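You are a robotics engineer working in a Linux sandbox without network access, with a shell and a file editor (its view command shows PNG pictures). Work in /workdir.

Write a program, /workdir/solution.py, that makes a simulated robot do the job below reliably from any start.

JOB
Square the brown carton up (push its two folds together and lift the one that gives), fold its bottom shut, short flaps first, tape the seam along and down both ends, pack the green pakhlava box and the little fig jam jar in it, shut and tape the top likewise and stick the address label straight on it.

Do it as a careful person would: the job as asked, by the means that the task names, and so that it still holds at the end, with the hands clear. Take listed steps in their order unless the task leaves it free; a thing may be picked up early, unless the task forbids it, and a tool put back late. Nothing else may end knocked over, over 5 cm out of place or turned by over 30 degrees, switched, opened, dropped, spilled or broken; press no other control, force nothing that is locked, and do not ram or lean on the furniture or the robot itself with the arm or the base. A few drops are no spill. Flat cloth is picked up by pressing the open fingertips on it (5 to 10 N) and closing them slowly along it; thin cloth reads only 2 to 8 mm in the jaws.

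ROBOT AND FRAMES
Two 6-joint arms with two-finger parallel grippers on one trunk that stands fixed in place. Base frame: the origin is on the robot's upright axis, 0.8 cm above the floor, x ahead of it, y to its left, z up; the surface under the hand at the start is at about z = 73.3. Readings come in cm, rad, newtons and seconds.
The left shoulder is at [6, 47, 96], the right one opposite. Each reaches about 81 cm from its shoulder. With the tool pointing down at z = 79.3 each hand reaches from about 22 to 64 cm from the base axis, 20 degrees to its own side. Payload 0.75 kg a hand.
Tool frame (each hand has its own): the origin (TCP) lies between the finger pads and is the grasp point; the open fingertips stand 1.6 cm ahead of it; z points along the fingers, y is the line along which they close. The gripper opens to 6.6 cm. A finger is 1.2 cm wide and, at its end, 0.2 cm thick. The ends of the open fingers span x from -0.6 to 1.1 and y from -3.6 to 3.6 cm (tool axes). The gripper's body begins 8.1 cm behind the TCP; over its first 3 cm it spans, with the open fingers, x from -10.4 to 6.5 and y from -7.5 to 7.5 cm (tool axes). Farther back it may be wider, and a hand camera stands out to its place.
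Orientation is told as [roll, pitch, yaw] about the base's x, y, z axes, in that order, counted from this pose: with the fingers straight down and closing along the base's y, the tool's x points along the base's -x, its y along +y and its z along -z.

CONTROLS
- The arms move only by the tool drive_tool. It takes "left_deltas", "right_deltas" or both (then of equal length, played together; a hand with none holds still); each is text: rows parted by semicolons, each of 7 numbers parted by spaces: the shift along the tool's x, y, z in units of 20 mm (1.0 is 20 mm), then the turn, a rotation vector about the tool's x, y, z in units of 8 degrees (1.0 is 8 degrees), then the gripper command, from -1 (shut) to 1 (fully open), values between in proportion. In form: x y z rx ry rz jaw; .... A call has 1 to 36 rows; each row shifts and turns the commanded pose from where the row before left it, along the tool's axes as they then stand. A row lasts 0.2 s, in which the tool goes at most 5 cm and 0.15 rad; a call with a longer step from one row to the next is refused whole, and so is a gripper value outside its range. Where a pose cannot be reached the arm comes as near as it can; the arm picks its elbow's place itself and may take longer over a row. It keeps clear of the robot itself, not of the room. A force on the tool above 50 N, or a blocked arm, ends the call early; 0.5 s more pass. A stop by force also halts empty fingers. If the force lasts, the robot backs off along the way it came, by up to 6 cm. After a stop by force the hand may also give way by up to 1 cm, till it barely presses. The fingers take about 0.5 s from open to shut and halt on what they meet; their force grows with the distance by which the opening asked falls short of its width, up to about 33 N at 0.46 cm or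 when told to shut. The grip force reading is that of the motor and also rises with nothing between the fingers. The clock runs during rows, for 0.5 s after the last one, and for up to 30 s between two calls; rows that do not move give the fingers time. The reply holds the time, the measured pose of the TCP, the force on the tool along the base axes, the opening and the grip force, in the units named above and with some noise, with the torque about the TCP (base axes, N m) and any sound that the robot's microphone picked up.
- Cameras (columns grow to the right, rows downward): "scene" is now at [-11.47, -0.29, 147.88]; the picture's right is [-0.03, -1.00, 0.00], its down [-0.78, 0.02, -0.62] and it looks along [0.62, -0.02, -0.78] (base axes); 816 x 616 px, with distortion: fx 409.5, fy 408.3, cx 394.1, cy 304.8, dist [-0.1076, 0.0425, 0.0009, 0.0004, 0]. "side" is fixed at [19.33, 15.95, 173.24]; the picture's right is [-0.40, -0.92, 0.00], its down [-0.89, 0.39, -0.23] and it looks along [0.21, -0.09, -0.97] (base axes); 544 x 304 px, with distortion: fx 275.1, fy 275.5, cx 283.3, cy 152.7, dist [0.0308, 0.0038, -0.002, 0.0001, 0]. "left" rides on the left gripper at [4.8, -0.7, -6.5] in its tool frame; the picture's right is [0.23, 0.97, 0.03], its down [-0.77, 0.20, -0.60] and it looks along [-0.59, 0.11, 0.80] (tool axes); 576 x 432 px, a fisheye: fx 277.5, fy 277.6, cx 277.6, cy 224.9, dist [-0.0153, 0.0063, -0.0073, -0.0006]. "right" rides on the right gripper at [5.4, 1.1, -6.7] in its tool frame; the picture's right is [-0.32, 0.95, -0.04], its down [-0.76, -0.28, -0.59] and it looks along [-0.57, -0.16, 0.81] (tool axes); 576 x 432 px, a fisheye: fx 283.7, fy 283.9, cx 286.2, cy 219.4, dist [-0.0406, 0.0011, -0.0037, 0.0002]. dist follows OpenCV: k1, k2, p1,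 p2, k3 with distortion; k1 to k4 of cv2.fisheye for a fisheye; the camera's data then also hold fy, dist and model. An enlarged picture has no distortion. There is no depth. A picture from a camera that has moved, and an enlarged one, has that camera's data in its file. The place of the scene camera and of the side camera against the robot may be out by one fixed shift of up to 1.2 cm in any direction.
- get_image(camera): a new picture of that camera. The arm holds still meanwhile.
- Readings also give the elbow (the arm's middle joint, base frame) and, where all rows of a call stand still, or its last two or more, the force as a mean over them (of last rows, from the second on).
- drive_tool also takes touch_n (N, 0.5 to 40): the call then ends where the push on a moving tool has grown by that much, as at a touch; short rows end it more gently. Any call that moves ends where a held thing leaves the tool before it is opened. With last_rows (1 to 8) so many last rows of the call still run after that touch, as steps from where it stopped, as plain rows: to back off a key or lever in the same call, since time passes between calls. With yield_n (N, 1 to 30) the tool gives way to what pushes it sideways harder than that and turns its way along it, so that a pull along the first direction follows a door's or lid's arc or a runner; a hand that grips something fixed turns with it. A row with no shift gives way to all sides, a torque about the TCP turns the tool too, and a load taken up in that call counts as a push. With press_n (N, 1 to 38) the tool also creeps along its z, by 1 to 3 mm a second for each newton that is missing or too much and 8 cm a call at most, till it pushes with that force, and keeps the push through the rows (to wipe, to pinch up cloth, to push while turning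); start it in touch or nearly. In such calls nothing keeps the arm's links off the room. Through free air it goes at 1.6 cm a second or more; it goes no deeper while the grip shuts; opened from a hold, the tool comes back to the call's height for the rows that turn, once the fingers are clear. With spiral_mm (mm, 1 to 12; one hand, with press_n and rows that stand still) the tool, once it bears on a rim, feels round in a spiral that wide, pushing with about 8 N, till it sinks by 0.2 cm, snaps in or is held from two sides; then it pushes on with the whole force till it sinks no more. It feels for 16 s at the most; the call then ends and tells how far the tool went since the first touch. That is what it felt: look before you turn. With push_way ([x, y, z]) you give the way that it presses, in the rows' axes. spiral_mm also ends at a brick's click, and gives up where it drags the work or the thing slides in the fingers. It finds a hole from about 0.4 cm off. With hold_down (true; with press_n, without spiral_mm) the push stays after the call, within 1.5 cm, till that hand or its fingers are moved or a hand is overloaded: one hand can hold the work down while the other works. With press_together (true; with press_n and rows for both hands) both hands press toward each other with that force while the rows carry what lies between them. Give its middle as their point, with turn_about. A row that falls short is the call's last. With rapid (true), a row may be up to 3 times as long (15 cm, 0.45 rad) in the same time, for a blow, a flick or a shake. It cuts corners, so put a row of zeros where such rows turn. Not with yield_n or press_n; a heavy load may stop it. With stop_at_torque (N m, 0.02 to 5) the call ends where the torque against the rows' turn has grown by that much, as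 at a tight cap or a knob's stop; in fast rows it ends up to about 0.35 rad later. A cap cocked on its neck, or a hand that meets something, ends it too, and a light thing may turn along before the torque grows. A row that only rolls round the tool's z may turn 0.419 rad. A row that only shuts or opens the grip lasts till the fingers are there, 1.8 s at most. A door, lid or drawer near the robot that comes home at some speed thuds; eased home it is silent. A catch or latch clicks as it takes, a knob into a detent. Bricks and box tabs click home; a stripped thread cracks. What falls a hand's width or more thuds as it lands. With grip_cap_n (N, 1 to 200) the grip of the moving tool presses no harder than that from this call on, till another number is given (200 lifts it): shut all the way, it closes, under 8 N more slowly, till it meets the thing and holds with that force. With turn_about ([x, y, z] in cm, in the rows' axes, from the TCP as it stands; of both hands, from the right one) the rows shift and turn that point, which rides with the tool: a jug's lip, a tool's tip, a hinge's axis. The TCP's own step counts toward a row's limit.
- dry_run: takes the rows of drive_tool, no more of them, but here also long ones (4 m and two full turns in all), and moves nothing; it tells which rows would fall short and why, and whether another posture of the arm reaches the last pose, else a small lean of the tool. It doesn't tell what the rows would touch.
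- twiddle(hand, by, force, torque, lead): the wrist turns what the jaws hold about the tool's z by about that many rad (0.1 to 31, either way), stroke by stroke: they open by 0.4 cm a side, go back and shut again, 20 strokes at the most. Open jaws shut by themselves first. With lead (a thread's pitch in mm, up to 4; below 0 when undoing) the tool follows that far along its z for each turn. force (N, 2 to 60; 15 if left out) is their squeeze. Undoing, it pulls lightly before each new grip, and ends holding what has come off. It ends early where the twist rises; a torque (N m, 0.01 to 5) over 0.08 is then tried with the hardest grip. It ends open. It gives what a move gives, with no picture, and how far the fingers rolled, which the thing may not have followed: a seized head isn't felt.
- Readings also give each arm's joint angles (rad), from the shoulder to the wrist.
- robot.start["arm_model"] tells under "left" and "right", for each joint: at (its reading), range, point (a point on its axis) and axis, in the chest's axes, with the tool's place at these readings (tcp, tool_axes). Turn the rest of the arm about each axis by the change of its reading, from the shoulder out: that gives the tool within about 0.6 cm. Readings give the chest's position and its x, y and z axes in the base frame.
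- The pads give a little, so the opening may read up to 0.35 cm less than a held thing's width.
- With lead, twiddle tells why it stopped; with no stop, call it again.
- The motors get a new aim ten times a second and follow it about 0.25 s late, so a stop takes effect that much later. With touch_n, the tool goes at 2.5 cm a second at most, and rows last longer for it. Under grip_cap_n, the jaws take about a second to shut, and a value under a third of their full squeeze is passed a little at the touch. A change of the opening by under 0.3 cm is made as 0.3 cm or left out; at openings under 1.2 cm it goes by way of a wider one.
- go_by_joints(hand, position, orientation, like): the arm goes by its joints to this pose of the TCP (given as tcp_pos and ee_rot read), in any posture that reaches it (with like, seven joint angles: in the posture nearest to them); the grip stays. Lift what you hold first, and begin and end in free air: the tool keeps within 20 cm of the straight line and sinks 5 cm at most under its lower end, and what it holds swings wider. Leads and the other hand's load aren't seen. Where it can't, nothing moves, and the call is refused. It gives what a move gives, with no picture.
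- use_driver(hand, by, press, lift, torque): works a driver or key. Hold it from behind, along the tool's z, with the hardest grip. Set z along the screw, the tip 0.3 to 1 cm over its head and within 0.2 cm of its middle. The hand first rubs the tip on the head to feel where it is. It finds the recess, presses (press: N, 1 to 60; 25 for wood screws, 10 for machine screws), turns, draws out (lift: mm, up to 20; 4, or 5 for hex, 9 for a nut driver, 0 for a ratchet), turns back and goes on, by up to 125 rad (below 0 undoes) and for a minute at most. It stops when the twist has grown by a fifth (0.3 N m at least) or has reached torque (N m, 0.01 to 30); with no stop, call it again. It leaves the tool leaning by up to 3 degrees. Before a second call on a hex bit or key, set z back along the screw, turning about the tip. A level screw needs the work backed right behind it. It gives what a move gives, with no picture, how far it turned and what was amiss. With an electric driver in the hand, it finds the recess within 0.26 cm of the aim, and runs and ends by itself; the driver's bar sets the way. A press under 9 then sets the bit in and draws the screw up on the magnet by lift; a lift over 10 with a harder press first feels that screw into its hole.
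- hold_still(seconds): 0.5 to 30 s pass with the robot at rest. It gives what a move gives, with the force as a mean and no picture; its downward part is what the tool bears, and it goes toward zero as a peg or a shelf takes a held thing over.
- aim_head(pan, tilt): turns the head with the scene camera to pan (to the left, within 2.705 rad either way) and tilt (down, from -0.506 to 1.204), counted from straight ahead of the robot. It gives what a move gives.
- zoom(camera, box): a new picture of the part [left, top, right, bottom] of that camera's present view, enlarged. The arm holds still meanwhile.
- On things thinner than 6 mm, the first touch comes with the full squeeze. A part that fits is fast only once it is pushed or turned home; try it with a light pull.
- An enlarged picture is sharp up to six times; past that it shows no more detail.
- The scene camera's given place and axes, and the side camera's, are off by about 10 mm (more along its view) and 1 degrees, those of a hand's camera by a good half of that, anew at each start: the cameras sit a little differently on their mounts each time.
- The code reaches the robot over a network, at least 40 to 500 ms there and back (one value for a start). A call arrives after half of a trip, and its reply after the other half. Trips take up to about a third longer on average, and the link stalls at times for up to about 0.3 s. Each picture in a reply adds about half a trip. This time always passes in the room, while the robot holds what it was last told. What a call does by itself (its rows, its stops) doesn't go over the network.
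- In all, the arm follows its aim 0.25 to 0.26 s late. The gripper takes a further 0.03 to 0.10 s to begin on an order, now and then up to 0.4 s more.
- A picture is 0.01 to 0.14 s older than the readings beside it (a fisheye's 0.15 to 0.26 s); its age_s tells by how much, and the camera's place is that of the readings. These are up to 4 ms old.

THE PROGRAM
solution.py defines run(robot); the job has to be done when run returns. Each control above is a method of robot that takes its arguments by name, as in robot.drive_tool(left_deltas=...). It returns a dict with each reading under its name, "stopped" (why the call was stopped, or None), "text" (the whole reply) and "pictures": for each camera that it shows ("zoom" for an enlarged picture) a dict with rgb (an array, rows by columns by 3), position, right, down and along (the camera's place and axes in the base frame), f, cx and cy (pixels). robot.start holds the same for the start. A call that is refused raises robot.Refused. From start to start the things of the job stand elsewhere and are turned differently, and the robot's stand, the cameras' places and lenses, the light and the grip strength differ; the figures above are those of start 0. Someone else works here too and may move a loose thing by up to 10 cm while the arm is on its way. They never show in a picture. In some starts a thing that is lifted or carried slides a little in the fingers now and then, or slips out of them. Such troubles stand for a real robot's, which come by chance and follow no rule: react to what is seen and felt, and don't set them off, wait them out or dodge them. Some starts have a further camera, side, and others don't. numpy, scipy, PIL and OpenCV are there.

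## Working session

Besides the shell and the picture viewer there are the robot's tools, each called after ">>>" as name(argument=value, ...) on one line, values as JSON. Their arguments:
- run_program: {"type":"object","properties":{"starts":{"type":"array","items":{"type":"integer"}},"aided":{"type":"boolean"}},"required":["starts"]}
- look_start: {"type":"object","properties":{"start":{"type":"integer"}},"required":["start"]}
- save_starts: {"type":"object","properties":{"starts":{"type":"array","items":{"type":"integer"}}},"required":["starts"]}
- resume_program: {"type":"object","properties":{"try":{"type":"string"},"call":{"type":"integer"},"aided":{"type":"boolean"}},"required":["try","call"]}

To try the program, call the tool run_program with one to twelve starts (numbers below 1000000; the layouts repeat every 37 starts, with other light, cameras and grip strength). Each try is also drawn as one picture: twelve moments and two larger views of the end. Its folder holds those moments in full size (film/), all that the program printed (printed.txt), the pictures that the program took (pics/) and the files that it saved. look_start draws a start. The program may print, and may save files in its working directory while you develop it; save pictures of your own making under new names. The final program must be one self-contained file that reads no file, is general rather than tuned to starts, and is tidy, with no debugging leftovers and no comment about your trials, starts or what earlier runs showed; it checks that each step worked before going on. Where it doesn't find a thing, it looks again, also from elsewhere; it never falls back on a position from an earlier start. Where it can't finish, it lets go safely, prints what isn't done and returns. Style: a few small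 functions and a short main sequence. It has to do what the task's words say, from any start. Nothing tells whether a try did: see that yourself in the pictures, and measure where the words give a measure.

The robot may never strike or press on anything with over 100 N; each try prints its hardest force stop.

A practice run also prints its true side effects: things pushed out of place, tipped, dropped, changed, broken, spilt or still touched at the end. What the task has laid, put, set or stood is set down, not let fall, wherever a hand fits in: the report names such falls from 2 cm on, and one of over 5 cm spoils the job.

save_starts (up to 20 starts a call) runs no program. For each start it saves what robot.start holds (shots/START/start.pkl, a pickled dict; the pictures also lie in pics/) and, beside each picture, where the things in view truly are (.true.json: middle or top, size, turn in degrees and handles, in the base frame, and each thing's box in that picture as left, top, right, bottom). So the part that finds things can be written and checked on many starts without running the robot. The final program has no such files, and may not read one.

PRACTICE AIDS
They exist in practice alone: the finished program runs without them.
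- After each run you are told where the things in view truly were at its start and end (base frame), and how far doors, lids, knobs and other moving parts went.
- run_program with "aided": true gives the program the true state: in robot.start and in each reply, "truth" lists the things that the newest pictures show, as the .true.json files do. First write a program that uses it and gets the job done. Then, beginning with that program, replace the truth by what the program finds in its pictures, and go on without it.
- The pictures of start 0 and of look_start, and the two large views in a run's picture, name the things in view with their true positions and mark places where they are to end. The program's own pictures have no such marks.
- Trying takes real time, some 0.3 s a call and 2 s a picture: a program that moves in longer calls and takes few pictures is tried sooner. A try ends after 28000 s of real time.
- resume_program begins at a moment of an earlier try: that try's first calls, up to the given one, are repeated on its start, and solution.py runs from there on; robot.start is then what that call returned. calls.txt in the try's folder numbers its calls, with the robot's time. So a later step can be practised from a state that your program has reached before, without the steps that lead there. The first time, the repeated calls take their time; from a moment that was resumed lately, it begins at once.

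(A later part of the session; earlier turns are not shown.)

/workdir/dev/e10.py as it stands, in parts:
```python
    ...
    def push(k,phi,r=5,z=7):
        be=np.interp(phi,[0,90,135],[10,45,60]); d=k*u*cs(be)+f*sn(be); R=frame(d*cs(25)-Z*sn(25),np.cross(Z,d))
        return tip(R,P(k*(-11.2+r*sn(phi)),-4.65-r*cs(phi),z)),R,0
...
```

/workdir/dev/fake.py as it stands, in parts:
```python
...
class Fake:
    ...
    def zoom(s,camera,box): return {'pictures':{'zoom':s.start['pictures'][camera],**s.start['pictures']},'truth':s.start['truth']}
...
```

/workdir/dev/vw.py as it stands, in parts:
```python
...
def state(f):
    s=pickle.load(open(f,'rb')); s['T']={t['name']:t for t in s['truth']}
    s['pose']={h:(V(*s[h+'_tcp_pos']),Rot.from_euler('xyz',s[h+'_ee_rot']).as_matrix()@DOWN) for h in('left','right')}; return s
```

View /workdir/m.png

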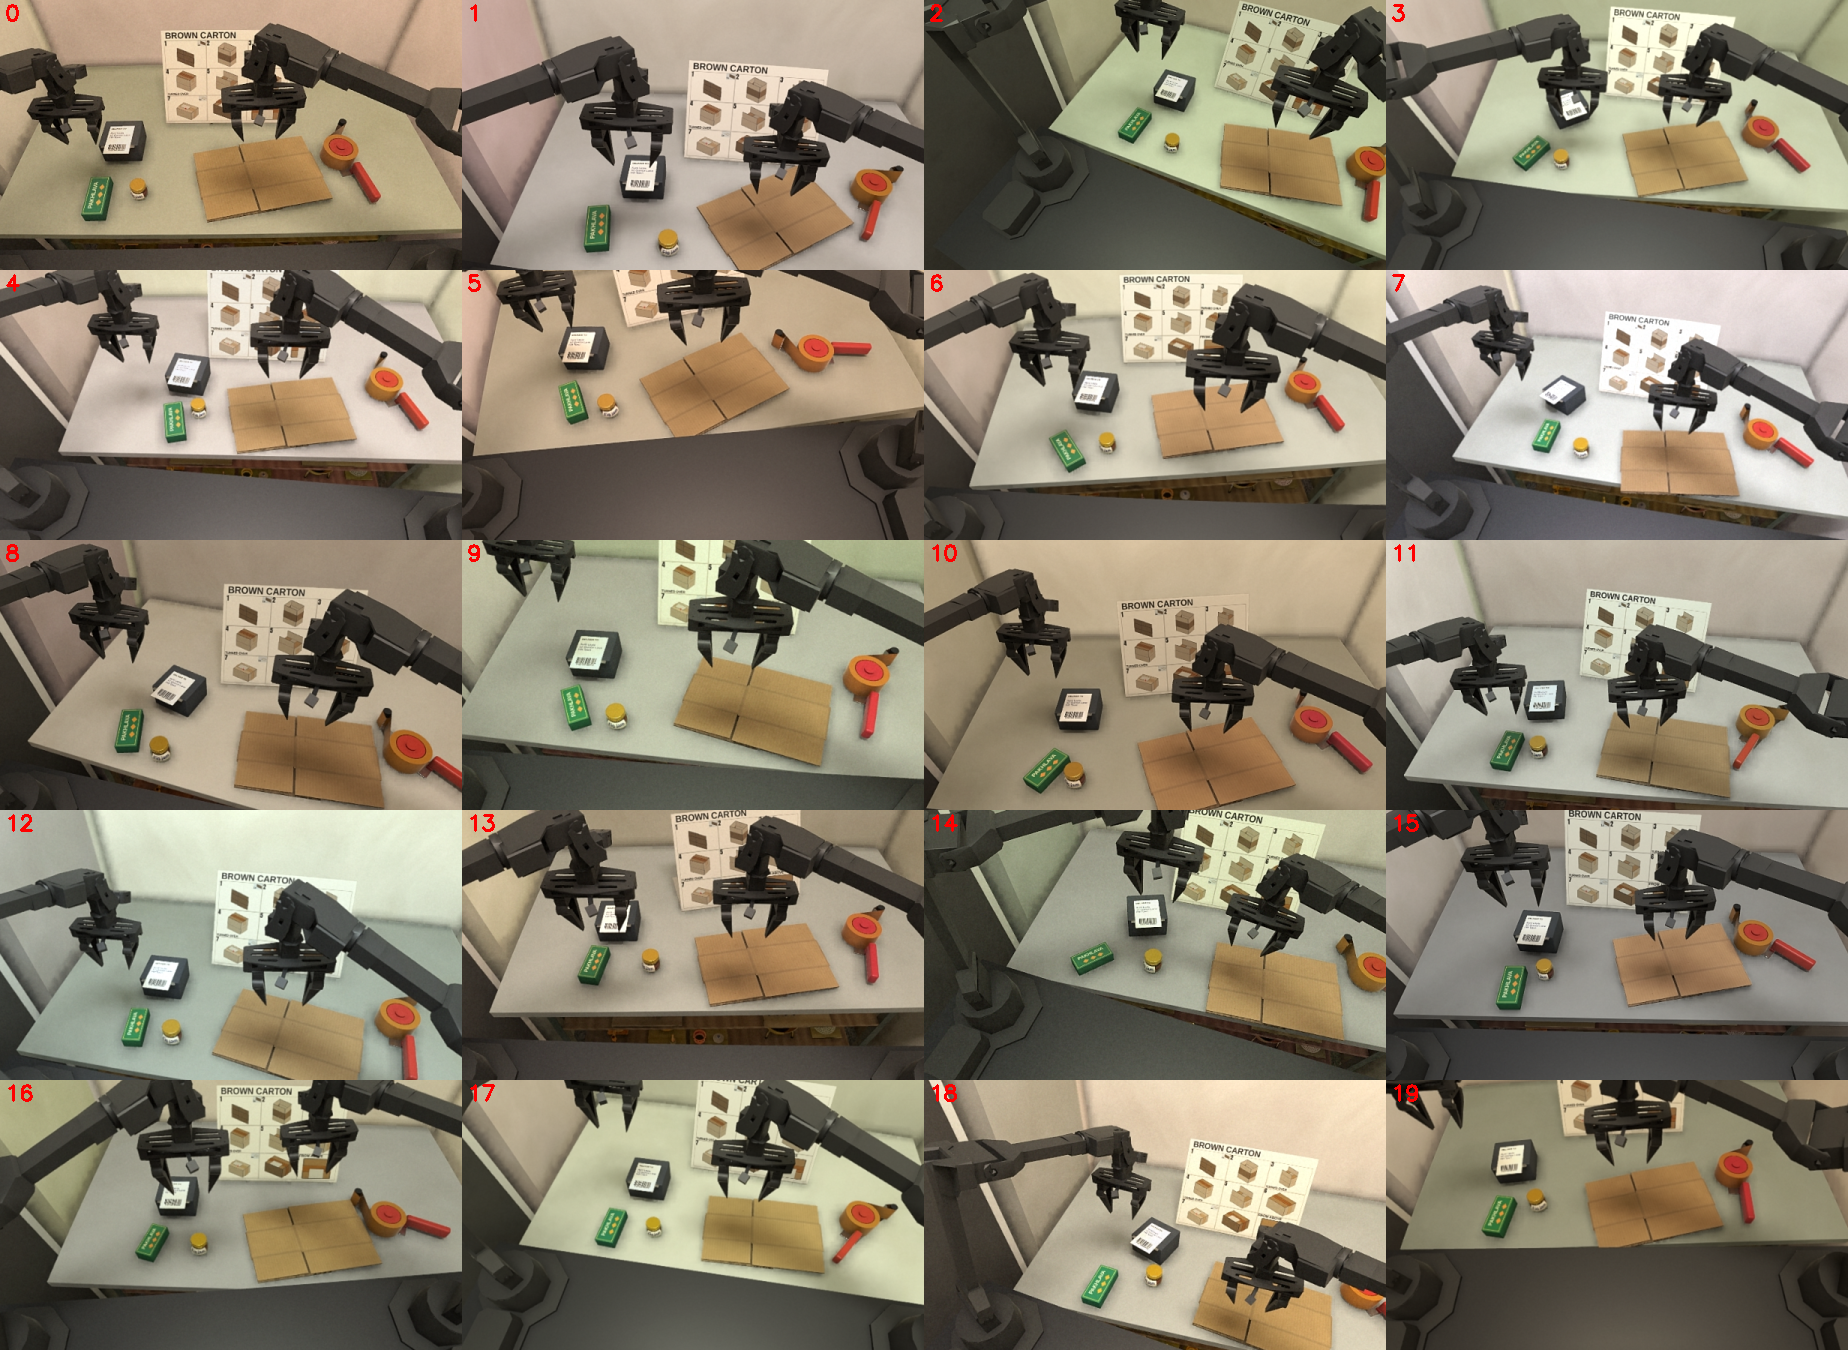

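```bash
mkdir -p /workdir/src && cd /workdir && cat > src/a_geometry.py <<'E'
"""Erects, packs, tapes and labels a carton with two arms.

Lengths are in cm, angles in degrees, forces in newtons; poses are 4 x 4 matrices, alone or stacked.
A hand's pose is that of the point between its fingertips. A carton's frame has x along its
length, from the left hand's end to the right hand's, y away from the robot and z up.
"""
from collections import namedtuple

import cv2
import numpy as np
from numpy.linalg import inv, norm
from scipy.optimize import least_squares
from scipy.spatial.transform import Rotation


class Trouble(Exception):
    """A step did not come out as it should."""


# ------------------------------------------------------------------ geometry

X, Y, Z = range(3)


def sin(angle):
    return np.sin(np.radians(angle))


def cos(angle):
    return np.cos(np.radians(angle))


def atan(y, x):
    return np.degrees(np.arctan2(y, x))


def wrap(angle, period=360):
    return (angle + period / 2) % period - period / 2


def shift(x=0.0, y=0.0, z=0.0):
    offset = np.stack(np.broadcast_arrays(x, y, z), -1)
    frame = np.tile(np.eye(4), offset.shape[:-1] + (1, 1))
    frame[..., :3, 3] = offset
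    return frame


def spin(axis, angle):
    frame, i, j = np.tile(np.eye(4), np.shape(angle) + (1, 1)), (axis + 1) % 3, (axis + 2) % 3
    frame[..., i, i] = frame[..., j, j] = cos(angle)
    frame[..., j, i], frame[..., i, j] = sin(angle), -sin(angle)
    return frame


def spot(x, y, z, yaw):
    return shift(x, y, z) @ spin(Z, yaw)


def aim(x, y, z, bearing, dip, roll=0):
    """A hand at (x, y, z) that points along the bearing and down by dip, its camera underneath."""
    return spot(x, y, z, bearing) @ spin(Y, 90 + np.asarray(dip)) @ spin(Z, roll)


def place(frame):
    return frame[..., :3, 3]


def yaw_of(frame):
    return atan(frame[..., 1, 0], frame[..., 0, 0])


def carried(frame, points):
    return np.asarray(points, float) @ np.swapaxes(frame[..., :3, :3], -1, -2) + frame[..., None, :3, 3]


def difference(goal, frame):
    """Shift and rotation vector, in base axes, that take frame to goal."""
    turn = Rotation.from_matrix(goal[..., :3, :3] @ np.swapaxes(frame[..., :3, :3], -1, -2))
    return np.concatenate([place(goal) - place(frame), turn.as_rotvec(degrees=True)], -1)


def moved(frame, step):
    result = shift(*step[:3]) @ frame
    result[:3, :3] = Rotation.from_rotvec(step[3:], degrees=True).as_matrix() @ frame[:3, :3]
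    return result


def grid(*axes):
    return [values.ravel() for values in np.meshgrid(*axes)]


Block = namedtuple("Block", "frame size")  # stands on its frame's origin


def clearance(balls, blocks):
    """The least gap between balls (x, y, z, radius) and blocks."""
    least = np.full(balls.shape[:-2], np.inf)
    for frame, size in blocks:
        beyond = abs(carried(inv(frame @ shift(z=size[2] / 2)), balls[..., :3])) - np.divide(size, 2)
        gaps = norm(np.maximum(beyond, 0), axis=-1) + np.minimum(beyond.max(-1), 0) - balls[..., 3]
        least = np.minimum(least, gaps.min(-1))
    return least


def balls_at(frame, balls):
    centres = carried(frame, balls[:, :3])
    return np.concatenate([centres, np.broadcast_to(balls[:, 3:], centres.shape[:-1] + (1,))], -1)


# ------------------------------------------------------------------ the arms' build

HANDS = LEFT, RIGHT = "left", "right"
SHOULDER = {LEFT: shift(6, 47, 96), RIGHT: shift(6, -47, 96)}
JOINT_SIGNS = {LEFT: np.array([-1, 1, 1, -1, 1, -1]), RIGHT: np.ones(6)}
LOWEST, HIGHEST = np.array([[-165, -95, 30, -166, -97, -166], [165, 62, 168, 166, 118, 166]])
UPPER_ARM, ELBOW_OFFSET, FOREARM, HAND_LENGTH, TIP_TO_TCP = 30, 5.955, 30, 21.57, 1.6
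STIFFNESS = np.radians([70, 265, 227, 78, 45, 10.4])  # N m for each degree
SAG = np.array([0, 0.15, 0.155, 0.57, 0.29, 0])  # degrees for each N m of weight
FRICTION = np.array([0.115, 0.17, 0.17, 0.115, 0.23, 0.14])
LOAD_FRICTION = np.array([0, 0.08, 0.08, 0.23, 0, 0])
PLATFORM = Block(shift(-12), (60, 140, 83.3))
HAND_BALLS = np.array(
    [(x, y, -10, 1.3) for x in (-0.9, 0.9) for y in (-6.2, -3.7, -1.2, 1.2, 3.7, 6.2)]
    + [(5.3, 0, -9.6, 1.1), (-8.2, 0, -13.6, 2.9), (-1, 0, -13, 2.9), (0, 0, -17, 3), (0, 0, -21.5, 3.4)])


def hand_balls(jaw):
    fingers = [(0, side * (jaw / 2 + 0.2 * radius), -depth, radius)
               for side in (-1, 1) for depth, radius in ((0.5, 0.5), (2, 1), (4, 1.7), (6.5, 2.4))]
    return np.vstack([fingers, HAND_BALLS])


def links(hand, joints):
    """The frames of the elbow, the wrist and the fingertips."""
    q = np.moveaxis(joints, -1, 0)
    elbow = SHOULDER[hand] @ spin(Z, q[0]) @ spin(Y, q[1]) @ shift(ELBOW_OFFSET, 0, UPPER_ARM)
    wrist = elbow @ spin(Y, q[2]) @ shift(z=FOREARM)
    return elbow, wrist, wrist @ spin(Z, q[3]) @ spin(Y, q[4]) @ spin(Z, q[5]) @ shift(z=HAND_LENGTH)


def postures(hand, pose):
    """Both sets of joint angles for a pose, and the room that each has to spare, roughly in cm."""
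    x, y, z = np.moveaxis(place(inv(SHOULDER[hand]) @ pose @ shift(z=-HAND_LENGTH)), -1, 0)
    upper, kink, span = np.hypot(UPPER_ARM, ELBOW_OFFSET), atan(ELBOW_OFFSET, UPPER_ARM), norm([x, y, z], axis=0)
    bend = np.degrees(np.arccos(np.clip((span ** 2 - upper ** 2 - FOREARM ** 2) / (2 * upper * FOREARM), -1, 1)))
    lean = atan(np.hypot(x, y), z) - atan(FOREARM * sin(bend), upper + FOREARM * cos(bend))
    w = spin(Y, -lean - bend) @ spin(Z, -atan(y, x)) @ pose
    one = np.stack([atan(y, x), lean - kink, bend + kink, atan(w[..., 1, 2], w[..., 0, 2]),
                    atan(norm(w[..., :2, 2], axis=-1), w[..., 2, 2]), atan(w[..., 2, 1], -w[..., 2, 0])], -1)
    both = np.stack([one, wrap(one * [1, 1, 1, 1, -1, 1] + [0, 0, 0, 180, 0, 180])])
    room = np.minimum(both - LOWEST, HIGHEST - both)[..., [1, 3, 4, 5]].min(-1) / 2
    return both, np.minimum(room, np.minimum(59.5 - span, span - 16))


def jacobian(hand, joints):
    poses = links(hand, joints + 0.01 * np.eye(7, 6))[2]
    return poses[6], difference(poses[:6], poses[6]).T / 0.01


def follow(hand, pose, before):
    """Joint angles near those before that put the fingertips in place; at a limit the hand leans."""
    weights, joints = np.array([1, 1, 1, 0.07, 0.07, 0.07]), np.clip(before, LOWEST, HIGHEST)
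    for _ in range(5):
        now, slopes = jacobian(hand, joints)
        excess = joints - np.clip(joints, LOWEST, HIGHEST)
        terms = np.vstack([slopes * weights[:, None], 0.005 * np.eye(6), np.diag(excess != 0)])
        wanted = np.concatenate([difference(pose, now) * weights, 0.005 * (before - joints), -0.99 * excess])
        joints = joints + np.linalg.lstsq(terms, wanted, rcond=None)[0]
    return joints


def weight_torques(hand, joints, load):
    elbow, wrist, tips = (place(frame)[:, 2] for frame in links(hand, joints + 0.01 * np.eye(7, 6)))
    energy = 0.0981 * (0.7 * elbow + 0.92 * wrist + (0.28 + load) * tips)
    return (energy[:6] - energy[6]) / np.radians(0.01)


E
cat > /tmp/t1.py <<'E'
exec(open('/workdir/src/a_geometry.py').read())
import pickle,time
for n in (0,5,9,16):
    s=pickle.load(open(f'/workdir/shots/{n}/start.pkl','rb'))
    for h in HANDS:
        q=np.degrees(np.delete(s[h+'_joint angles'],2))*JOINT_SIGNS[h]
        T=shift(*s[h+'_tcp_pos']); T[:3,:3]=Rotation.from_euler('xyz',s[h+'_ee_rot']).as_matrix(); T=T@spin(Y,180)@shift(z=1.6)
        print(np.round(difference(links(h,q)[2],T),2),np.round(postures(h,T)[0][0]-q,1),s['chest position'])
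t=time.time()
for i in range(50): q2=follow(h,shift(2,1,1)@T,q)
print((time.time()-t)/50,difference(links(h,q2)[2],T))
print(s.keys()); print(s['arm_model']['left'])
E
python3 /tmp/t1.py
cat > /tmp/t2.py <<'E'
exec(open('/workdir/src/a_geometry.py').read())
A=np.array
H=spin(Z,180)
def both(P): return {LEFT:P,RIGHT:H@P}
short=lambda a:aim(-11.4+6*sin(a),0,6*cos(a),0,52)
long_=lambda a:aim(-1,8.1-5.8*sin(a),.6+5.8*cos(a),0,50)
pinch=lambda b,back=0:shift(0,7.5,0)@spin(X,b)@aim(-7.8,.2,4.8,0,22)@shift(z=-back)
hold=lambda up:shift(-5+.8*max(0,up-3.5),0,-.6+up)@spin(X,10)@aim(0,0,0,180,67,90)@shift(0,-3.6,0)
grip=shift(-14.15,5.05,0)@aim(-3.6,-1.75,-2.05,0,65,180)
gun=lambda s,z,l:shift(s,0,z)@spin(X,90)@spin(Z,l-60)@grip
M={}
for nm,h in(('b',17.9),('t',10.3)):
    T=shift(z=h)
    M['short'+nm]=both(T@short(A([-20,0,50,110])))
    M['long'+nm]=both(T@np.concatenate([[shift(z=4)@long_(-40 if nm=='t' else -20)],long_(A([-20,0,50,90]))]))
    M['pinch'+nm]={LEFT:T@A([pinch(-15,6),pinch(-15),pinch(30),pinch(75)]),RIGHT:T@A([hold(11),hold(0)])}
    M['gun'+nm]={RIGHT:T@A([gun(17,2,0),gun(16,-4.5,-25),gun(12,1,-25),gun(2,1,0),gun(-14,1,15),gun(-15,-1,30),gun(-12,-5,30),gun(-23,0,-5)])}
    M['side'+nm]={LEFT:T@A([aim(-7,6.3,.7,-50,40)])}
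def tumble(yaw):
    az=-np.clip(yaw+77,-15,15)
    return {LEFT:A([aim(-14,0,8,az,11,45),aim(-11.4,0,14,az,11,0),aim(-14,0,8,az,11,-45)]),RIGHT:H@A([aim(-14,0,8,az,11,-45),aim(-11.4,0,14,az,11,0),aim(-14,0,8,az,11,45)])}
for yaw in(-40,-48,-56,-64,-72):
    print('yaw',yaw,' y:',list(range(0,-25,-4)))
    for x in(34,38,42,46,50):
        row=''
        for y in range(0,-25,-4):
            C=spot(x,y,74,yaw); best=(9,'')
            for nm,m in {**M,'tumble':tumble(yaw)}.items():
                for h,P in m.items():
                    best=min(best,(postures(h,C@P)[1].max(0).min(),nm[:2]+nm[-1]+h[0].upper()),(clearance(balls_at(C@P,hand_balls(0)),[PLATFORM]).min(),nm[:2]+nm[-1]+'#'))
            row+=' %5.1f %4s'%best
        print(x,row)
E
python3 /tmp/t2.py
```

```text
[-0.03  0.05 -0.01  0.03  0.04 -0.05] [-0.   0.1 -0.1 -0.  -0.  -0.1] [0.0, 0.02, 96.01]
[ 0.04  0.01  0.03  0.1  -0.09 -0.  ] [ 0.   0.  -0.   0.   0.1  0. ] [0.0, 0.02, 96.01]
[ 0.03  0.05  0.03  0.02 -0.07 -0.01] [-0.   0.   0.  -0.1 -0.  -0.1] [0.0, 0.01, 96.0]
[-0.01 -0.07  0.01 -0.12  0.11 -0.  ] [ 0.   0.   0.  -0.  -0.2  0. ] [0.0, 0.01, 96.0]
[ 0.01  0.03 -0.02 -0.02  0.06  0.06] [-0.1 -0.  -0.   0.  -0.  -0. ] [0.0, -0.01, 96.01]
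[-0.04  0.04  0.05  0.09  0.06  0.12] [-0.  -0.   0.1 -0.1 -0.   0.1] [0.0, -0.01, 96.01]
[-0.05 -0.02  0.   -0.03  0.09 -0.14] [ 0.  -0.   0.   0.1 -0.  -0.1] [-0.0, -0.0, 95.99]
[-0.05 -0.05 -0.   -0.05  0.14 -0.01] [ 0.   0.  -0.  -0.1 -0.1  0. ] [-0.0, -0.0, 95.99]
0.0010189580917358398 [ 1.99928908  0.99945366  0.9994477   0.05326318 -0.06713661 -0.00367953]
dict_keys(['stopped', 'text', 'clock', 'left_tcp_pos', 'left_ee_rot', 'left_ft_force', 'left_wrist_torque', 'left_gripper_width', 'left_grasp_force', 'left_joint angles', 'left_elbow', 'right_tcp_pos', 'right_ee_rot', 'right_ft_force', 'right_wrist_torque', 'right_gripper_width', 'right_grasp_force', 'right_joint angles', 'right_elbow', 'chest position', 'chest axes', 'head pan, tilt', 'pictures', 'arm_model'])
{'at': [1.07617, 0.44017, 0.0, 0.89151, 0.00209, 1.82631, 1.07216], 'range': [[-3.05433, 3.05433], [-1.81514, 1.22173], [0.0, 0.0], [0.03491, 3.10669], [-3.05433, 3.05433], [-1.8326, 2.19911], [-3.05433, 3.05433]], 'point': [[6.0, 47.0, -4.8], [6.0, 47.0, 0.0], [6.0, 47.0, 0.0], [14.63, 31.01, 24.6], [23.85, 13.91, 29.34], [28.46, 5.35, 31.71], [28.36, 5.5, 21.23]], 'axis': [[0.0, 0.0, -1.0], [0.8801, 0.4747, 0.0], [0.0, 0.0, 0.0], [0.8801, 0.4747, 0.0], [-0.4612, 0.8551, -0.2368], [0.8804, 0.4743, -0.002], [0.0096, -0.0135, 0.9999]], 'slides': [False, False, False, False, False, False, False], 'tcp': [28.28, 5.62, 11.73], 'tool_axes': [[-1.0, 0.0036, 0.0089], [0.0038, 0.9999, 0.0135], [-0.0088, 0.0135, -0.9999]]}
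yaw -40  y: [0, -4, -8, -12, -16, -20, -24]
34   -5.3 tue#  -5.3 tue#  -5.3 tue#  -5.3 tue#  -5.3 tue#  -5.3 tue#  -5.9 lotL
38   -7.7 tueR  -5.3 tueR  -3.8 tueR  -3.2 tueR  -4.6 tueR  -5.7 tueR  -6.9 shtL
42  -12.9 tueR -13.0 tueR -13.0 tueR -10.4 tueR  -8.8 tueR  -8.3 tueR  -8.5 tueR
46  -12.6 tueR -12.7 tueR -12.8 tueR -12.8 tueR -12.8 tueR -12.9 tueR -12.8 tueR
50  -13.9 shbR -12.5 tueR -12.5 tueR -12.6 tueR -12.6 tueR -12.6 tueR -12.6 tueR
yaw -48  y: [0, -4, -8, -12, -16, -20, -24]
34   -8.6 gutR  -3.9 tue#  -3.9 tue#  -3.9 tue#  -3.9 tue#  -3.9 tue#  -5.9 lotL
38   -6.7 gutR  -0.4 tue#  -0.4 tue#  -0.4 tue#  -1.7 tueR  -3.2 tueR  -5.9 lotL
42   -6.7 gutR  -4.3 tueR  -3.2 tueR  -2.5 tueR  -3.6 tueR  -5.8 lotL  -7.3 lobL
46  -12.9 tueR -13.0 tueR -13.1 tueR  -9.4 tueR  -8.7 tueR  -8.7 tueR  -9.6 tueR
50  -12.7 tueR -12.7 tueR -12.8 tueR -12.8 tueR -12.8 tueR -12.8 tueR -12.8 tueR
yaw -56  y: [0, -4, -8, -12, -16, -20, -24]
34   -9.3 gubR  -8.6 gutR  -3.1 gubR  -1.3 tue#  -1.3 tue#  -1.3 tue#  -5.9 lotL
38   -9.1 gubR  -8.6 gutR  -3.1 gubR   1.1 pit#  -0.2 lobL  -3.2 lobL  -6.4 lobL
42   -9.0 gubR  -8.6 gutR  -3.1 gubR   0.4 lobL  -2.4 lobL  -5.8 lotL  -8.5 lobL
46   -9.2 gubR  -8.6 gutR  -3.1 gubR  -2.1 lobL  -4.8 lobL  -7.7 lobL -10.7 lobL
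50  -13.0 tueR -13.1 tueR  -9.2 tueR  -8.1 tueR  -7.9 tueR -10.1 lobL -13.0 lobL
yaw -64  y: [0, -4, -8, -12, -16, -20, -24]
34  -13.7 gubR  -9.8 gubR  -8.6 gutR  -4.9 gutR   0.5 lobL  -2.6 lobL  -5.9 lotL
38  -13.6 gubR  -9.7 gubR  -8.6 gutR  -4.2 gutR  -1.7 lobL  -4.7 lobL  -7.8 lobL
42  -13.7 gubR  -9.8 gubR  -8.6 gutR  -5.1 gutR  -4.0 lobL  -7.1 sitL  -9.9 lobL
46  -14.1 gubR -10.1 gubR  -8.6 gutR  -6.7 gutR  -7.1 sitL  -9.3 lobL -12.2 lobL
50  -14.6 gubR -10.7 gubR  -8.6 gutR  -7.1 sitL  -9.2 lobL -11.9 lobL -14.7 lobL
yaw -72  y: [0, -4, -8, -12, -16, -20, -24]
34  -17.7 gubR -13.8 gubR  -9.8 gubR  -8.6 gutR  -5.4 gutR  -4.3 lobL  -7.5 lobL
38  -17.8 gubR -13.9 gubR  -9.9 gubR  -8.6 gutR  -6.7 gutR  -7.1 sitL  -9.5 lobL
42  -18.1 gubR -14.2 gubR -10.3 gubR  -8.6 gutR  -7.1 sitL  -8.8 lobL -11.7 lobL
46  -18.7 gubR -14.8 gubR -10.9 gubR  -8.6 gutR  -8.5 lobL -11.2 lobL -14.1 lobL
50  -19.4 gubR -15.5 gubR -11.7 gubR  -8.7 lobL -11.2 lobL -13.9 lobL -16.6 lobL
```

```bash
cd /workdir && sed -i 's/long_=lambda a:aim(-1,8.1-5.8\*sin(a),.6+5.8\*cos(a),0,50)/long_=lambda a,s=-6:aim(s,8.1-5.8*sin(a),.6+5.8*cos(a),0,50)/; s/aim(-3.6,-1.75,-2.05,0,65,180)/aim(-3.4,-1.75,-2.05,0,72,180)/; s/gun(-15,-1,30)/gun(-14,-1,30)/; s/gun(-23,0,-5)/gun(-24,-1,-15)/; s/clip(yaw+77,-15,15)/clip(yaw+77,-18,18)/; s/for yaw in(-40,-48,-56,-64,-72)/for yaw in(-50,-56,-62,-68,-74)/; s/for x in(34,38,42,46,50)/for x in(34,37,40,43,46)/' /tmp/t2.py && python3 - <<'E'
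s=open('/tmp/t2.py').read()
s=s.replace("M['long'+nm]=both(T@np.concatenate([[shift(z=4)@long_(-40 if nm=='t' else -20)],long_(A([-20,0,50,90]))]))","L=lambda s:T@np.concatenate([[shift(z=4)@long_(-40 if nm=='t' else -20,s)],long_(A([-20,0,50,90]),s)]); M['long'+nm]={LEFT:L(-6),RIGHT:H@L(5)}")
open('/tmp/t2.py','w').write(s)
E
python3 /tmp/t2.py
```

```text
yaw -50  y: [0, -4, -8, -12, -16, -20, -24]
34   -7.3 gutR  -2.9 tue#  -2.9 tue#  -2.9 tue#  -2.9 tue#  -2.9 tue#  -2.9 tue#
37   -7.3 gutR   0.1 tue#   0.1 tue#   0.1 tue#   0.1 tue#  -0.7 tueR  -2.3 tueR
40   -7.3 gutR   0.2 tueR   0.9 tueR   1.1 tueR  -0.4 tueR  -1.9 tueR  -5.9 shtL
43   -7.3 gutR  -2.7 tueR  -1.8 tueR  -1.3 tueR  -1.6 tueR  -3.3 tueR  -7.0 sitL
46   -9.6 tueR  -7.0 tueR  -5.7 tueR  -4.9 tueR  -4.7 tueR  -4.8 tueR  -7.1 sitL
yaw -56  y: [0, -4, -8, -12, -16, -20, -24]
34   -9.2 gutR  -7.3 gutR  -0.9 tue#  -0.9 tue#  -0.9 tue#  -0.9 tue#  -0.9 tue#
37   -9.2 gutR  -5.2 gutR   1.1 pit#   1.1 pit#   1.1 pit#   1.1 pit#  -1.3 lobL
40   -9.2 gutR  -4.8 gutR   1.7 pit#   1.7 pit#   1.7 pit#   0.4 lobL  -7.0 sitL
43   -9.2 gutR  -5.2 gutR   1.3 tueR   1.6 tueR   1.2 tueR  -3.4 sibL  -7.1 sitL
46   -9.2 gutR  -7.3 gutR  -1.3 tueR  -0.9 tueR  -1.6 sitL  -7.1 sitL  -7.1 sitL
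yaw -62  y: [0, -4, -8, -12, -16, -20, -24]
34   -9.1 gutR  -9.2 gutR  -3.7 gubR   0.9 tue#   0.9 tue#   0.9 tue#  -0.9 sitL
37   -9.1 gutR  -9.2 gutR  -3.0 gubR   1.4 pit#   1.4 pit#   0.5 sibL  -7.0 sitL
40   -9.1 gutR  -9.2 gutR  -3.7 gubR   2.2 gut#   1.2 sibL  -3.7 sitL  -7.1 sitL
43   -9.2 gubR  -9.2 gutR  -3.7 gubR   1.5 sibL  -2.1 sitL  -7.1 sitL  -7.1 sitL
46   -9.4 gubR  -9.2 gutR  -4.7 gutR  -1.8 sitL  -7.1 sitL  -7.1 sitL  -8.5 sibL
yaw -68  y: [0, -4, -8, -12, -16, -20, -24]
34  -12.2 gubR  -9.1 gutR  -9.2 gutR  -0.9 gutR   1.3 pit#   0.1 sibL  -7.1 sitL
37  -12.2 gubR  -9.1 gutR  -9.2 gutR  -0.9 gutR   0.9 sibL  -6.2 sitL  -7.1 sitL
40  -12.3 gubR  -9.1 gutR  -9.2 gutR  -1.2 gutR  -3.4 sibL  -7.1 sitL  -7.1 sitL
43  -12.5 gubR  -9.1 gutR  -9.2 gutR  -3.4 sibL  -7.1 sitL  -7.1 sitL  -8.9 sibL
46  -12.9 gubR  -9.1 gutR  -9.2 gutR  -7.1 sitL  -7.1 sitL  -8.4 sibL -11.0 sibL
yaw -74  y: [0, -4, -8, -12, -16, -20, -24]
34  -15.1 gubR -11.1 gubR  -9.2 gutR  -7.3 gutR   0.4 sibL  -7.0 sitL  -7.1 sitL
37  -15.2 gubR -11.3 gubR  -9.2 gutR  -7.3 gutR  -4.6 sitL  -7.1 sitL  -7.3 sibL
40  -15.4 gubR -11.5 gubR  -9.2 gutR  -7.9 gutR  -7.1 sitL  -7.1 sitL  -9.3 sibL
43  -15.8 gubR -11.8 gubR  -9.2 gutR  -9.2 gutR  -7.1 sitL  -8.7 sibL -11.4 sibL
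46  -16.2 gubR -12.3 gubR  -9.1 gutR  -9.2 gutR  -8.5 sibL -11.0 sibL -13.6 sibL
```

```bash
cd /workdir
cat > src/b_arms.py <<'E'
# ------------------------------------------------------------------ moving the arms

Way = namedtuple("Way", "poses jaw push", defaults=(None, 0))  # jaw: opening; push: force in base axes
ROW_TIME, ROWS_PER_CALL, WIDE_OPEN = 0.2, 36, 6.6


class Arm:
    """One arm: what it was last told, and how to tell it more."""

    def __init__(self, hand, reply):
        self.hand, self.load, self.cargo = hand, 0, np.empty((0, 4))
        self.read(reply)
        self.jaw = self.opening
        self.start_anew()

    def read(self, reply):
        self.measured = np.degrees(np.delete(reply[f"{self.hand}_joint angles"], 2)) * JOINT_SIGNS[self.hand]
        roll, pitch, yaw = np.degrees(reply[f"{self.hand}_ee_rot"])
        self.at = spot(*reply[f"{self.hand}_tcp_pos"], yaw) @ spin(Y, pitch) @ spin(X, roll) @ aim(0, 0, -TIP_TO_TCP, 0, 90)
        self.opening = reply[f"{self.hand}_gripper_width"]

    def start_anew(self):
        self.pose, self.joints, self.sent = self.at, self.measured, self.at @ shift(z=-TIP_TO_TCP)
        self.push, self.trend = np.zeros(3), np.zeros(6)

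    def balls(self, joints, jaw):
        elbow, wrist, tips = links(self.hand, joints)
        forearm = np.array([(0, 0, -depth, 4) for depth in range(5, 31, 5)])
        return np.concatenate([balls_at(tips, np.vstack([hand_balls(jaw), self.cargo])), balls_at(wrist, forearm)], -2)

    def row(self, joints, jaw, push):
        """The row that leads to these joint angles, allowing for sag, friction and the wanted push."""
        self.trend = np.clip(self.trend + (joints - self.joints) / 0.17, -1, 1)
        self.joints, self.jaw, self.push = joints, jaw, push
        self.pose, slopes = jacobian(self.hand, joints)
        weight = weight_torques(self.hand, joints, self.load)
        lead = weight * SAG + self.trend * (FRICTION + abs(weight) * LOAD_FRICTION)
        lead += np.degrees(push @ slopes[:3]) / 100 / STIFFNESS
        step = difference(inv(self.sent) @ links(self.hand, joints + lead)[2] @ shift(z=-TIP_TO_TCP), np.eye(4))
        step = np.round(step / max(1, norm(step[:3]) / 4.9, norm(step[3:]) / 8.5), 3)
        self.sent = self.sent @ moved(np.eye(4), step)
        return " ".join(f"{value:.6f}" for value in (*step[:3] / 2, *step[3:] / 8, np.clip(2 * jaw / WIDE_OPEN - 1, -1, 1)))

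    def posture_for(self, poses):
        """Joint angles for the first of the poses from which the others are followed best."""
        def miss(joints):
            total = abs(joints - self.joints).sum() / 400 + abs(joints[[3, 5]]).sum() / 200
            for pose in poses:
                for _ in range(3):
                    joints = follow(self.hand, pose, joints)
                total += norm(difference(pose, links(self.hand, joints)[2]))
            return total
        return min((follow(self.hand, poses[0], guess) for guess in postures(self.hand, poses[0])[0]), key=miss)

    def route(self, goal, jaw, blocks, other):
        """A path of joint angles to the goal, straight or by one waypoint, clear of blocks and the other arm."""
        spread = np.linspace(0, 1, 300)[:, None] ** 0.5 * [25, 25, 25, 50, 40, 50]
        vias = (self.joints + goal) / 2 + np.random.default_rng(0).normal(size=spread.shape) * spread
        best = None
        for batch in np.split(np.clip(vias, LOWEST, HIGHEST), [1, 60, 120, 180, 240]):
            paths = np.concatenate([np.linspace(self.joints, batch, 16)[:-1], np.linspace(batch, goal, 16)])
            balls = self.balls(paths, jaw)
            gaps = np.minimum(clearance(balls, blocks), gap_between(balls, other))
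            gone, left = (norm(balls - balls[end], axis=-1).max(-1) for end in (0, -1))
            wanted = np.minimum(3, np.minimum(gaps[0] + gone / 8, gaps[-1] + left / 8) - 0.5)
            lack = np.maximum(wanted - gaps, 0).max(0)
            costs = 300 * lack + norm(np.diff(balls, axis=0), axis=-1).max(-1).sum(0)
            pick = costs.argmin()
            if best is None or costs[pick] < best[0]:
                best = costs[pick], lack[pick], paths[:, pick]
            if best[1] < 0.1:
                break
        if best[1] > 2:
            raise Trouble(f"the {self.hand} arm finds no free way")
        return best[2]

    def paced(self, path):
        """The path at one set of joint angles for each row."""
        poses = links(self.hand, path)[2]
        steps = difference(poses[1:], poses[:-1])
        rows = np.max([abs(np.diff(path, axis=0)).max(1) / 8, norm(steps[:, :3], axis=1) / 4,
                       norm(steps[:, 3:], axis=1) / 7.5], 0) * (1.4 if self.load else 1)
        clock = np.cumsum([0, *rows])
        ticks = np.linspace(0, clock[-1], int(clock[-1]) + 2)[1:]
        return np.column_stack([np.interp(ticks, clock, joint) for joint in path.T])


def gap_between(balls, others):
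    a, b = balls[..., :, None, :], others[..., None, :, :]
    return (norm(a[..., :3] - b[..., :3], axis=-1) - a[..., 3] - b[..., 3]).min((-1, -2))


def padded(values, length):
    return [values[min(i, len(values) - 1)] for i in range(length)]


class Arms(dict):
    """Both arms, by hand."""

    def __init__(self, robot):
        super().__init__({hand: Arm(hand, robot.start) for hand in HANDS})
        self.robot, self.heard = robot, ""

    def call(self, control, **arguments):
        reply = getattr(self.robot, control)(**arguments)
        self.heard += reply["text"]
        halted = reply["stopped"] or "out of reach" in reply["text"]
        for arm in self.values():
            arm.read(reply)
            if halted:
                arm.start_anew()
        if halted:
            raise Trouble(f"the move was cut short: {reply['stopped'] or 'out of reach'}")

    def play(self, tracks, **options):
        length = max(map(len, tracks.values()))
        for first in range(0, length, ROWS_PER_CALL):
            rows = {f"{hand}_deltas": ";".join(self[hand].row(*state) for state in padded(track, length)[first:][:ROWS_PER_CALL])
                    for hand, track in tracks.items()}
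            self.call("drive_tool", **rows, **options)

    def glide(self, ways, speed=8):
        """Moves the hands in step and in straight lines through the poses of their ways."""
        tracks, stops = {}, {}
        for hand, way in ways.items():
            arm, poses = self[hand], np.reshape(way.poses, (-1, 4, 4))
            jaws = np.broadcast_to(arm.jaw if way.jaw is None else way.jaw, len(poses))
            stops[hand] = [(arm.pose, arm.jaw, arm.push), *zip(poses, jaws, np.broadcast_to(way.push, (len(poses), 3)))]
            tracks[hand] = [(follow(hand, arm.pose, arm.measured),)]
        length = max(map(len, stops.values()))
        for i in range(length - 1):
            legs = {hand: padded(stops[hand], length)[i:i + 2] for hand in ways}
            steps = {hand: difference(end[0], begin[0]) for hand, (begin, end) in legs.items()}
            seconds = max(max(norm(step[:3]) / speed, norm(step[3:]) / min(5 * speed, 34)) for step in steps.values())
            for part in np.linspace(0, 1, int(seconds / ROW_TIME) + 2)[1:]:
                for hand, (begin, end) in legs.items():
                    pose = moved(begin[0], part * steps[hand])
                    joints = follow(hand, pose, tracks[hand][-1][0])
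                    if norm(place(links(hand, joints)[2] - pose)) > 1:
                        raise Trouble(f"the work is out of the {hand} hand's reach")
                    tracks[hand].append((joints, *(a + part * (b - a) for a, b in zip(begin[1:], end[1:]))))
        self.play({hand: track[1:] for hand, track in tracks.items()})

    def move(self, hand, poses, jaw=None, push=0, speed=8):
        self.glide({hand: Way(poses, jaw, push)}, speed)

    def insist(self, ways):
        """Goes pose by pose against a resistance, each time aiming farther by what was missing."""
        leads = {hand: place(self[hand].pose - self[hand].at) for hand in ways}
        for i in range(max(len(way.poses) for way in ways.values())):
            goals = {hand: way.poses[min(i, len(way.poses) - 1)] for hand, way in ways.items()}
            self.glide({hand: Way(shift(*leads[hand]) @ goals[hand]) for hand in ways}, speed=5)
            for hand in ways:
                lead = leads[hand] + place(goals[hand] - self[hand].at)
                leads[hand] = lead / max(1, norm(lead) / 4)

    def travel(self, ways, blocks):
        """Takes the hands through free air to the first poses of their ways."""
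        standing = {hand: arm.balls(arm.joints, arm.jaw) for hand, arm in self.items()}
        tracks = {}
        for hand, way in ways.items():
            arm, other = self[hand], RIGHT if hand == LEFT else LEFT
            jaw = arm.jaw if way.jaw is None else way.jaw
            goal = arm.posture_for(np.reshape(way.poses, (-1, 4, 4)))
            path = arm.paced(arm.route(goal, max(jaw, arm.jaw), blocks, standing[other]))
            tracks[hand] = [(joints, width, np.zeros(3)) for joints, width in zip(path, np.linspace(arm.jaw, jaw, len(path) + 1)[1:])]
            standing[hand] = arm.balls(goal, jaw)
        length = max(map(len, tracks.values()))
        sweeps = [self[hand].balls(np.array([state[0] for state in padded(track, length)]), WIDE_OPEN) for hand, track in tracks.items()]
        together = len(sweeps) == 1 or gap_between(*sweeps).min() > 2
        for group in [tracks] if together else [dict([item]) for item in tracks.items()]:
            self.play(group)
        for hand in ways:
            self.settle(self[hand])

    def settle(self, arm):
        """In free air: sets the arm anew if it is not where it was told to be."""
        error = difference(arm.pose, arm.at)
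        if norm(error[:3]) > 0.8 or norm(error[3:]) > 3 or abs(arm.measured - arm.joints).max() > 60:
            tcp = arm.pose @ shift(z=-TIP_TO_TCP)
            angles = Rotation.from_matrix((tcp @ spin(Y, 180))[:3, :3]).as_euler("xyz")
            self.call("go_by_joints", hand=arm.hand, position=place(tcp).tolist(), orientation=angles.tolist(),
                      like=np.insert(np.radians(arm.joints) * JOINT_SIGNS[arm.hand], 2, 0).tolist())
            arm.sent = tcp
            self.move(arm.hand, arm.pose)

    def grip(self, hand, jaw, force=200):
        """Opens or shuts the fingers and returns the opening that they come to."""
        arm = self[hand]
        self.play({hand: [(arm.joints, jaw, arm.push)] * 3}, grip_cap_n=force)
        return arm.opening

    def wait(self, seconds):
        self.call("hold_still", seconds=seconds)


E
ls runs/053_start3 runs/053_start3/pics | head -40; cat runs/053_start3/calls.txt | tail -3 | cut -c1-300; cat runs/053_start3/pics/$(ls runs/053_start3/pics | grep zoom.json | head -1); python3 -c "
import cv2,glob; print(cv2.imread(glob.glob('runs/053_start3/pics/*zoom.png')[0]).shape)"; grep -h TEXT runs/0[2-5]*/log.txt | cut -c1-260 | sed 's/[0-9.]\+/N/g' | sort | uniq -c | sort -rn | head -20
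```

```text
runs/053_start3:
calls.txt
film
film.png
log.txt
pics
printed.txt
rec.pkl
solution.py
state1.pkl
state12.pkl
state14.pkl
state18.pkl
state4.pkl
state6.pkl
state8.pkl

runs/053_start3/pics:
313_zoom.json
313_zoom.png
314_zoom.json
314_zoom.png
317_zoom.json
317_zoom.png
319_zoom.json
319_zoom.png
321_zoom.json
321_zoom.png
326_zoom.json
326_zoom.png
328_zoom.json
328_zoom.png
332_zoom.json
332_zoom.png
267 443.4 s drive_tool
268 447.0 s drive_tool
269 447.1 s zoom
{"position": [-11.67, -1.85, 147.86], "right": [-0.2001, -0.9798, 0.0], "down": [-0.7686, 0.157, -0.6201], "along": [0.6076, -0.1241, -0.7845], "f": 997.4, "cx": 508.9, "cy": 444.9, "age_s": 0.018}(612, 816, 3)
     11    TEXT ["left hand out of reach, approached as far as the arm can: row N (row N: the arm would meet the robot's body; short by N cm and N rad)"]
      8    TEXT ['stopped in row N (right hand): the force on the tool passed its limit at N N (the readings are from after the stop); the commanded pose is now the measured one']
      4    TEXT ['heard: rip']
      2    TEXT ['heard: snap']
      2    TEXT ['heard: rip, rip']
      1    TEXT ['stopped in row N (left hand): the force on the tool passed its limit at N N (the readings are from after the stop); the commanded pose is now the measured one']
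      1    TEXT ['heard: rip, rip, rip, rip']
```

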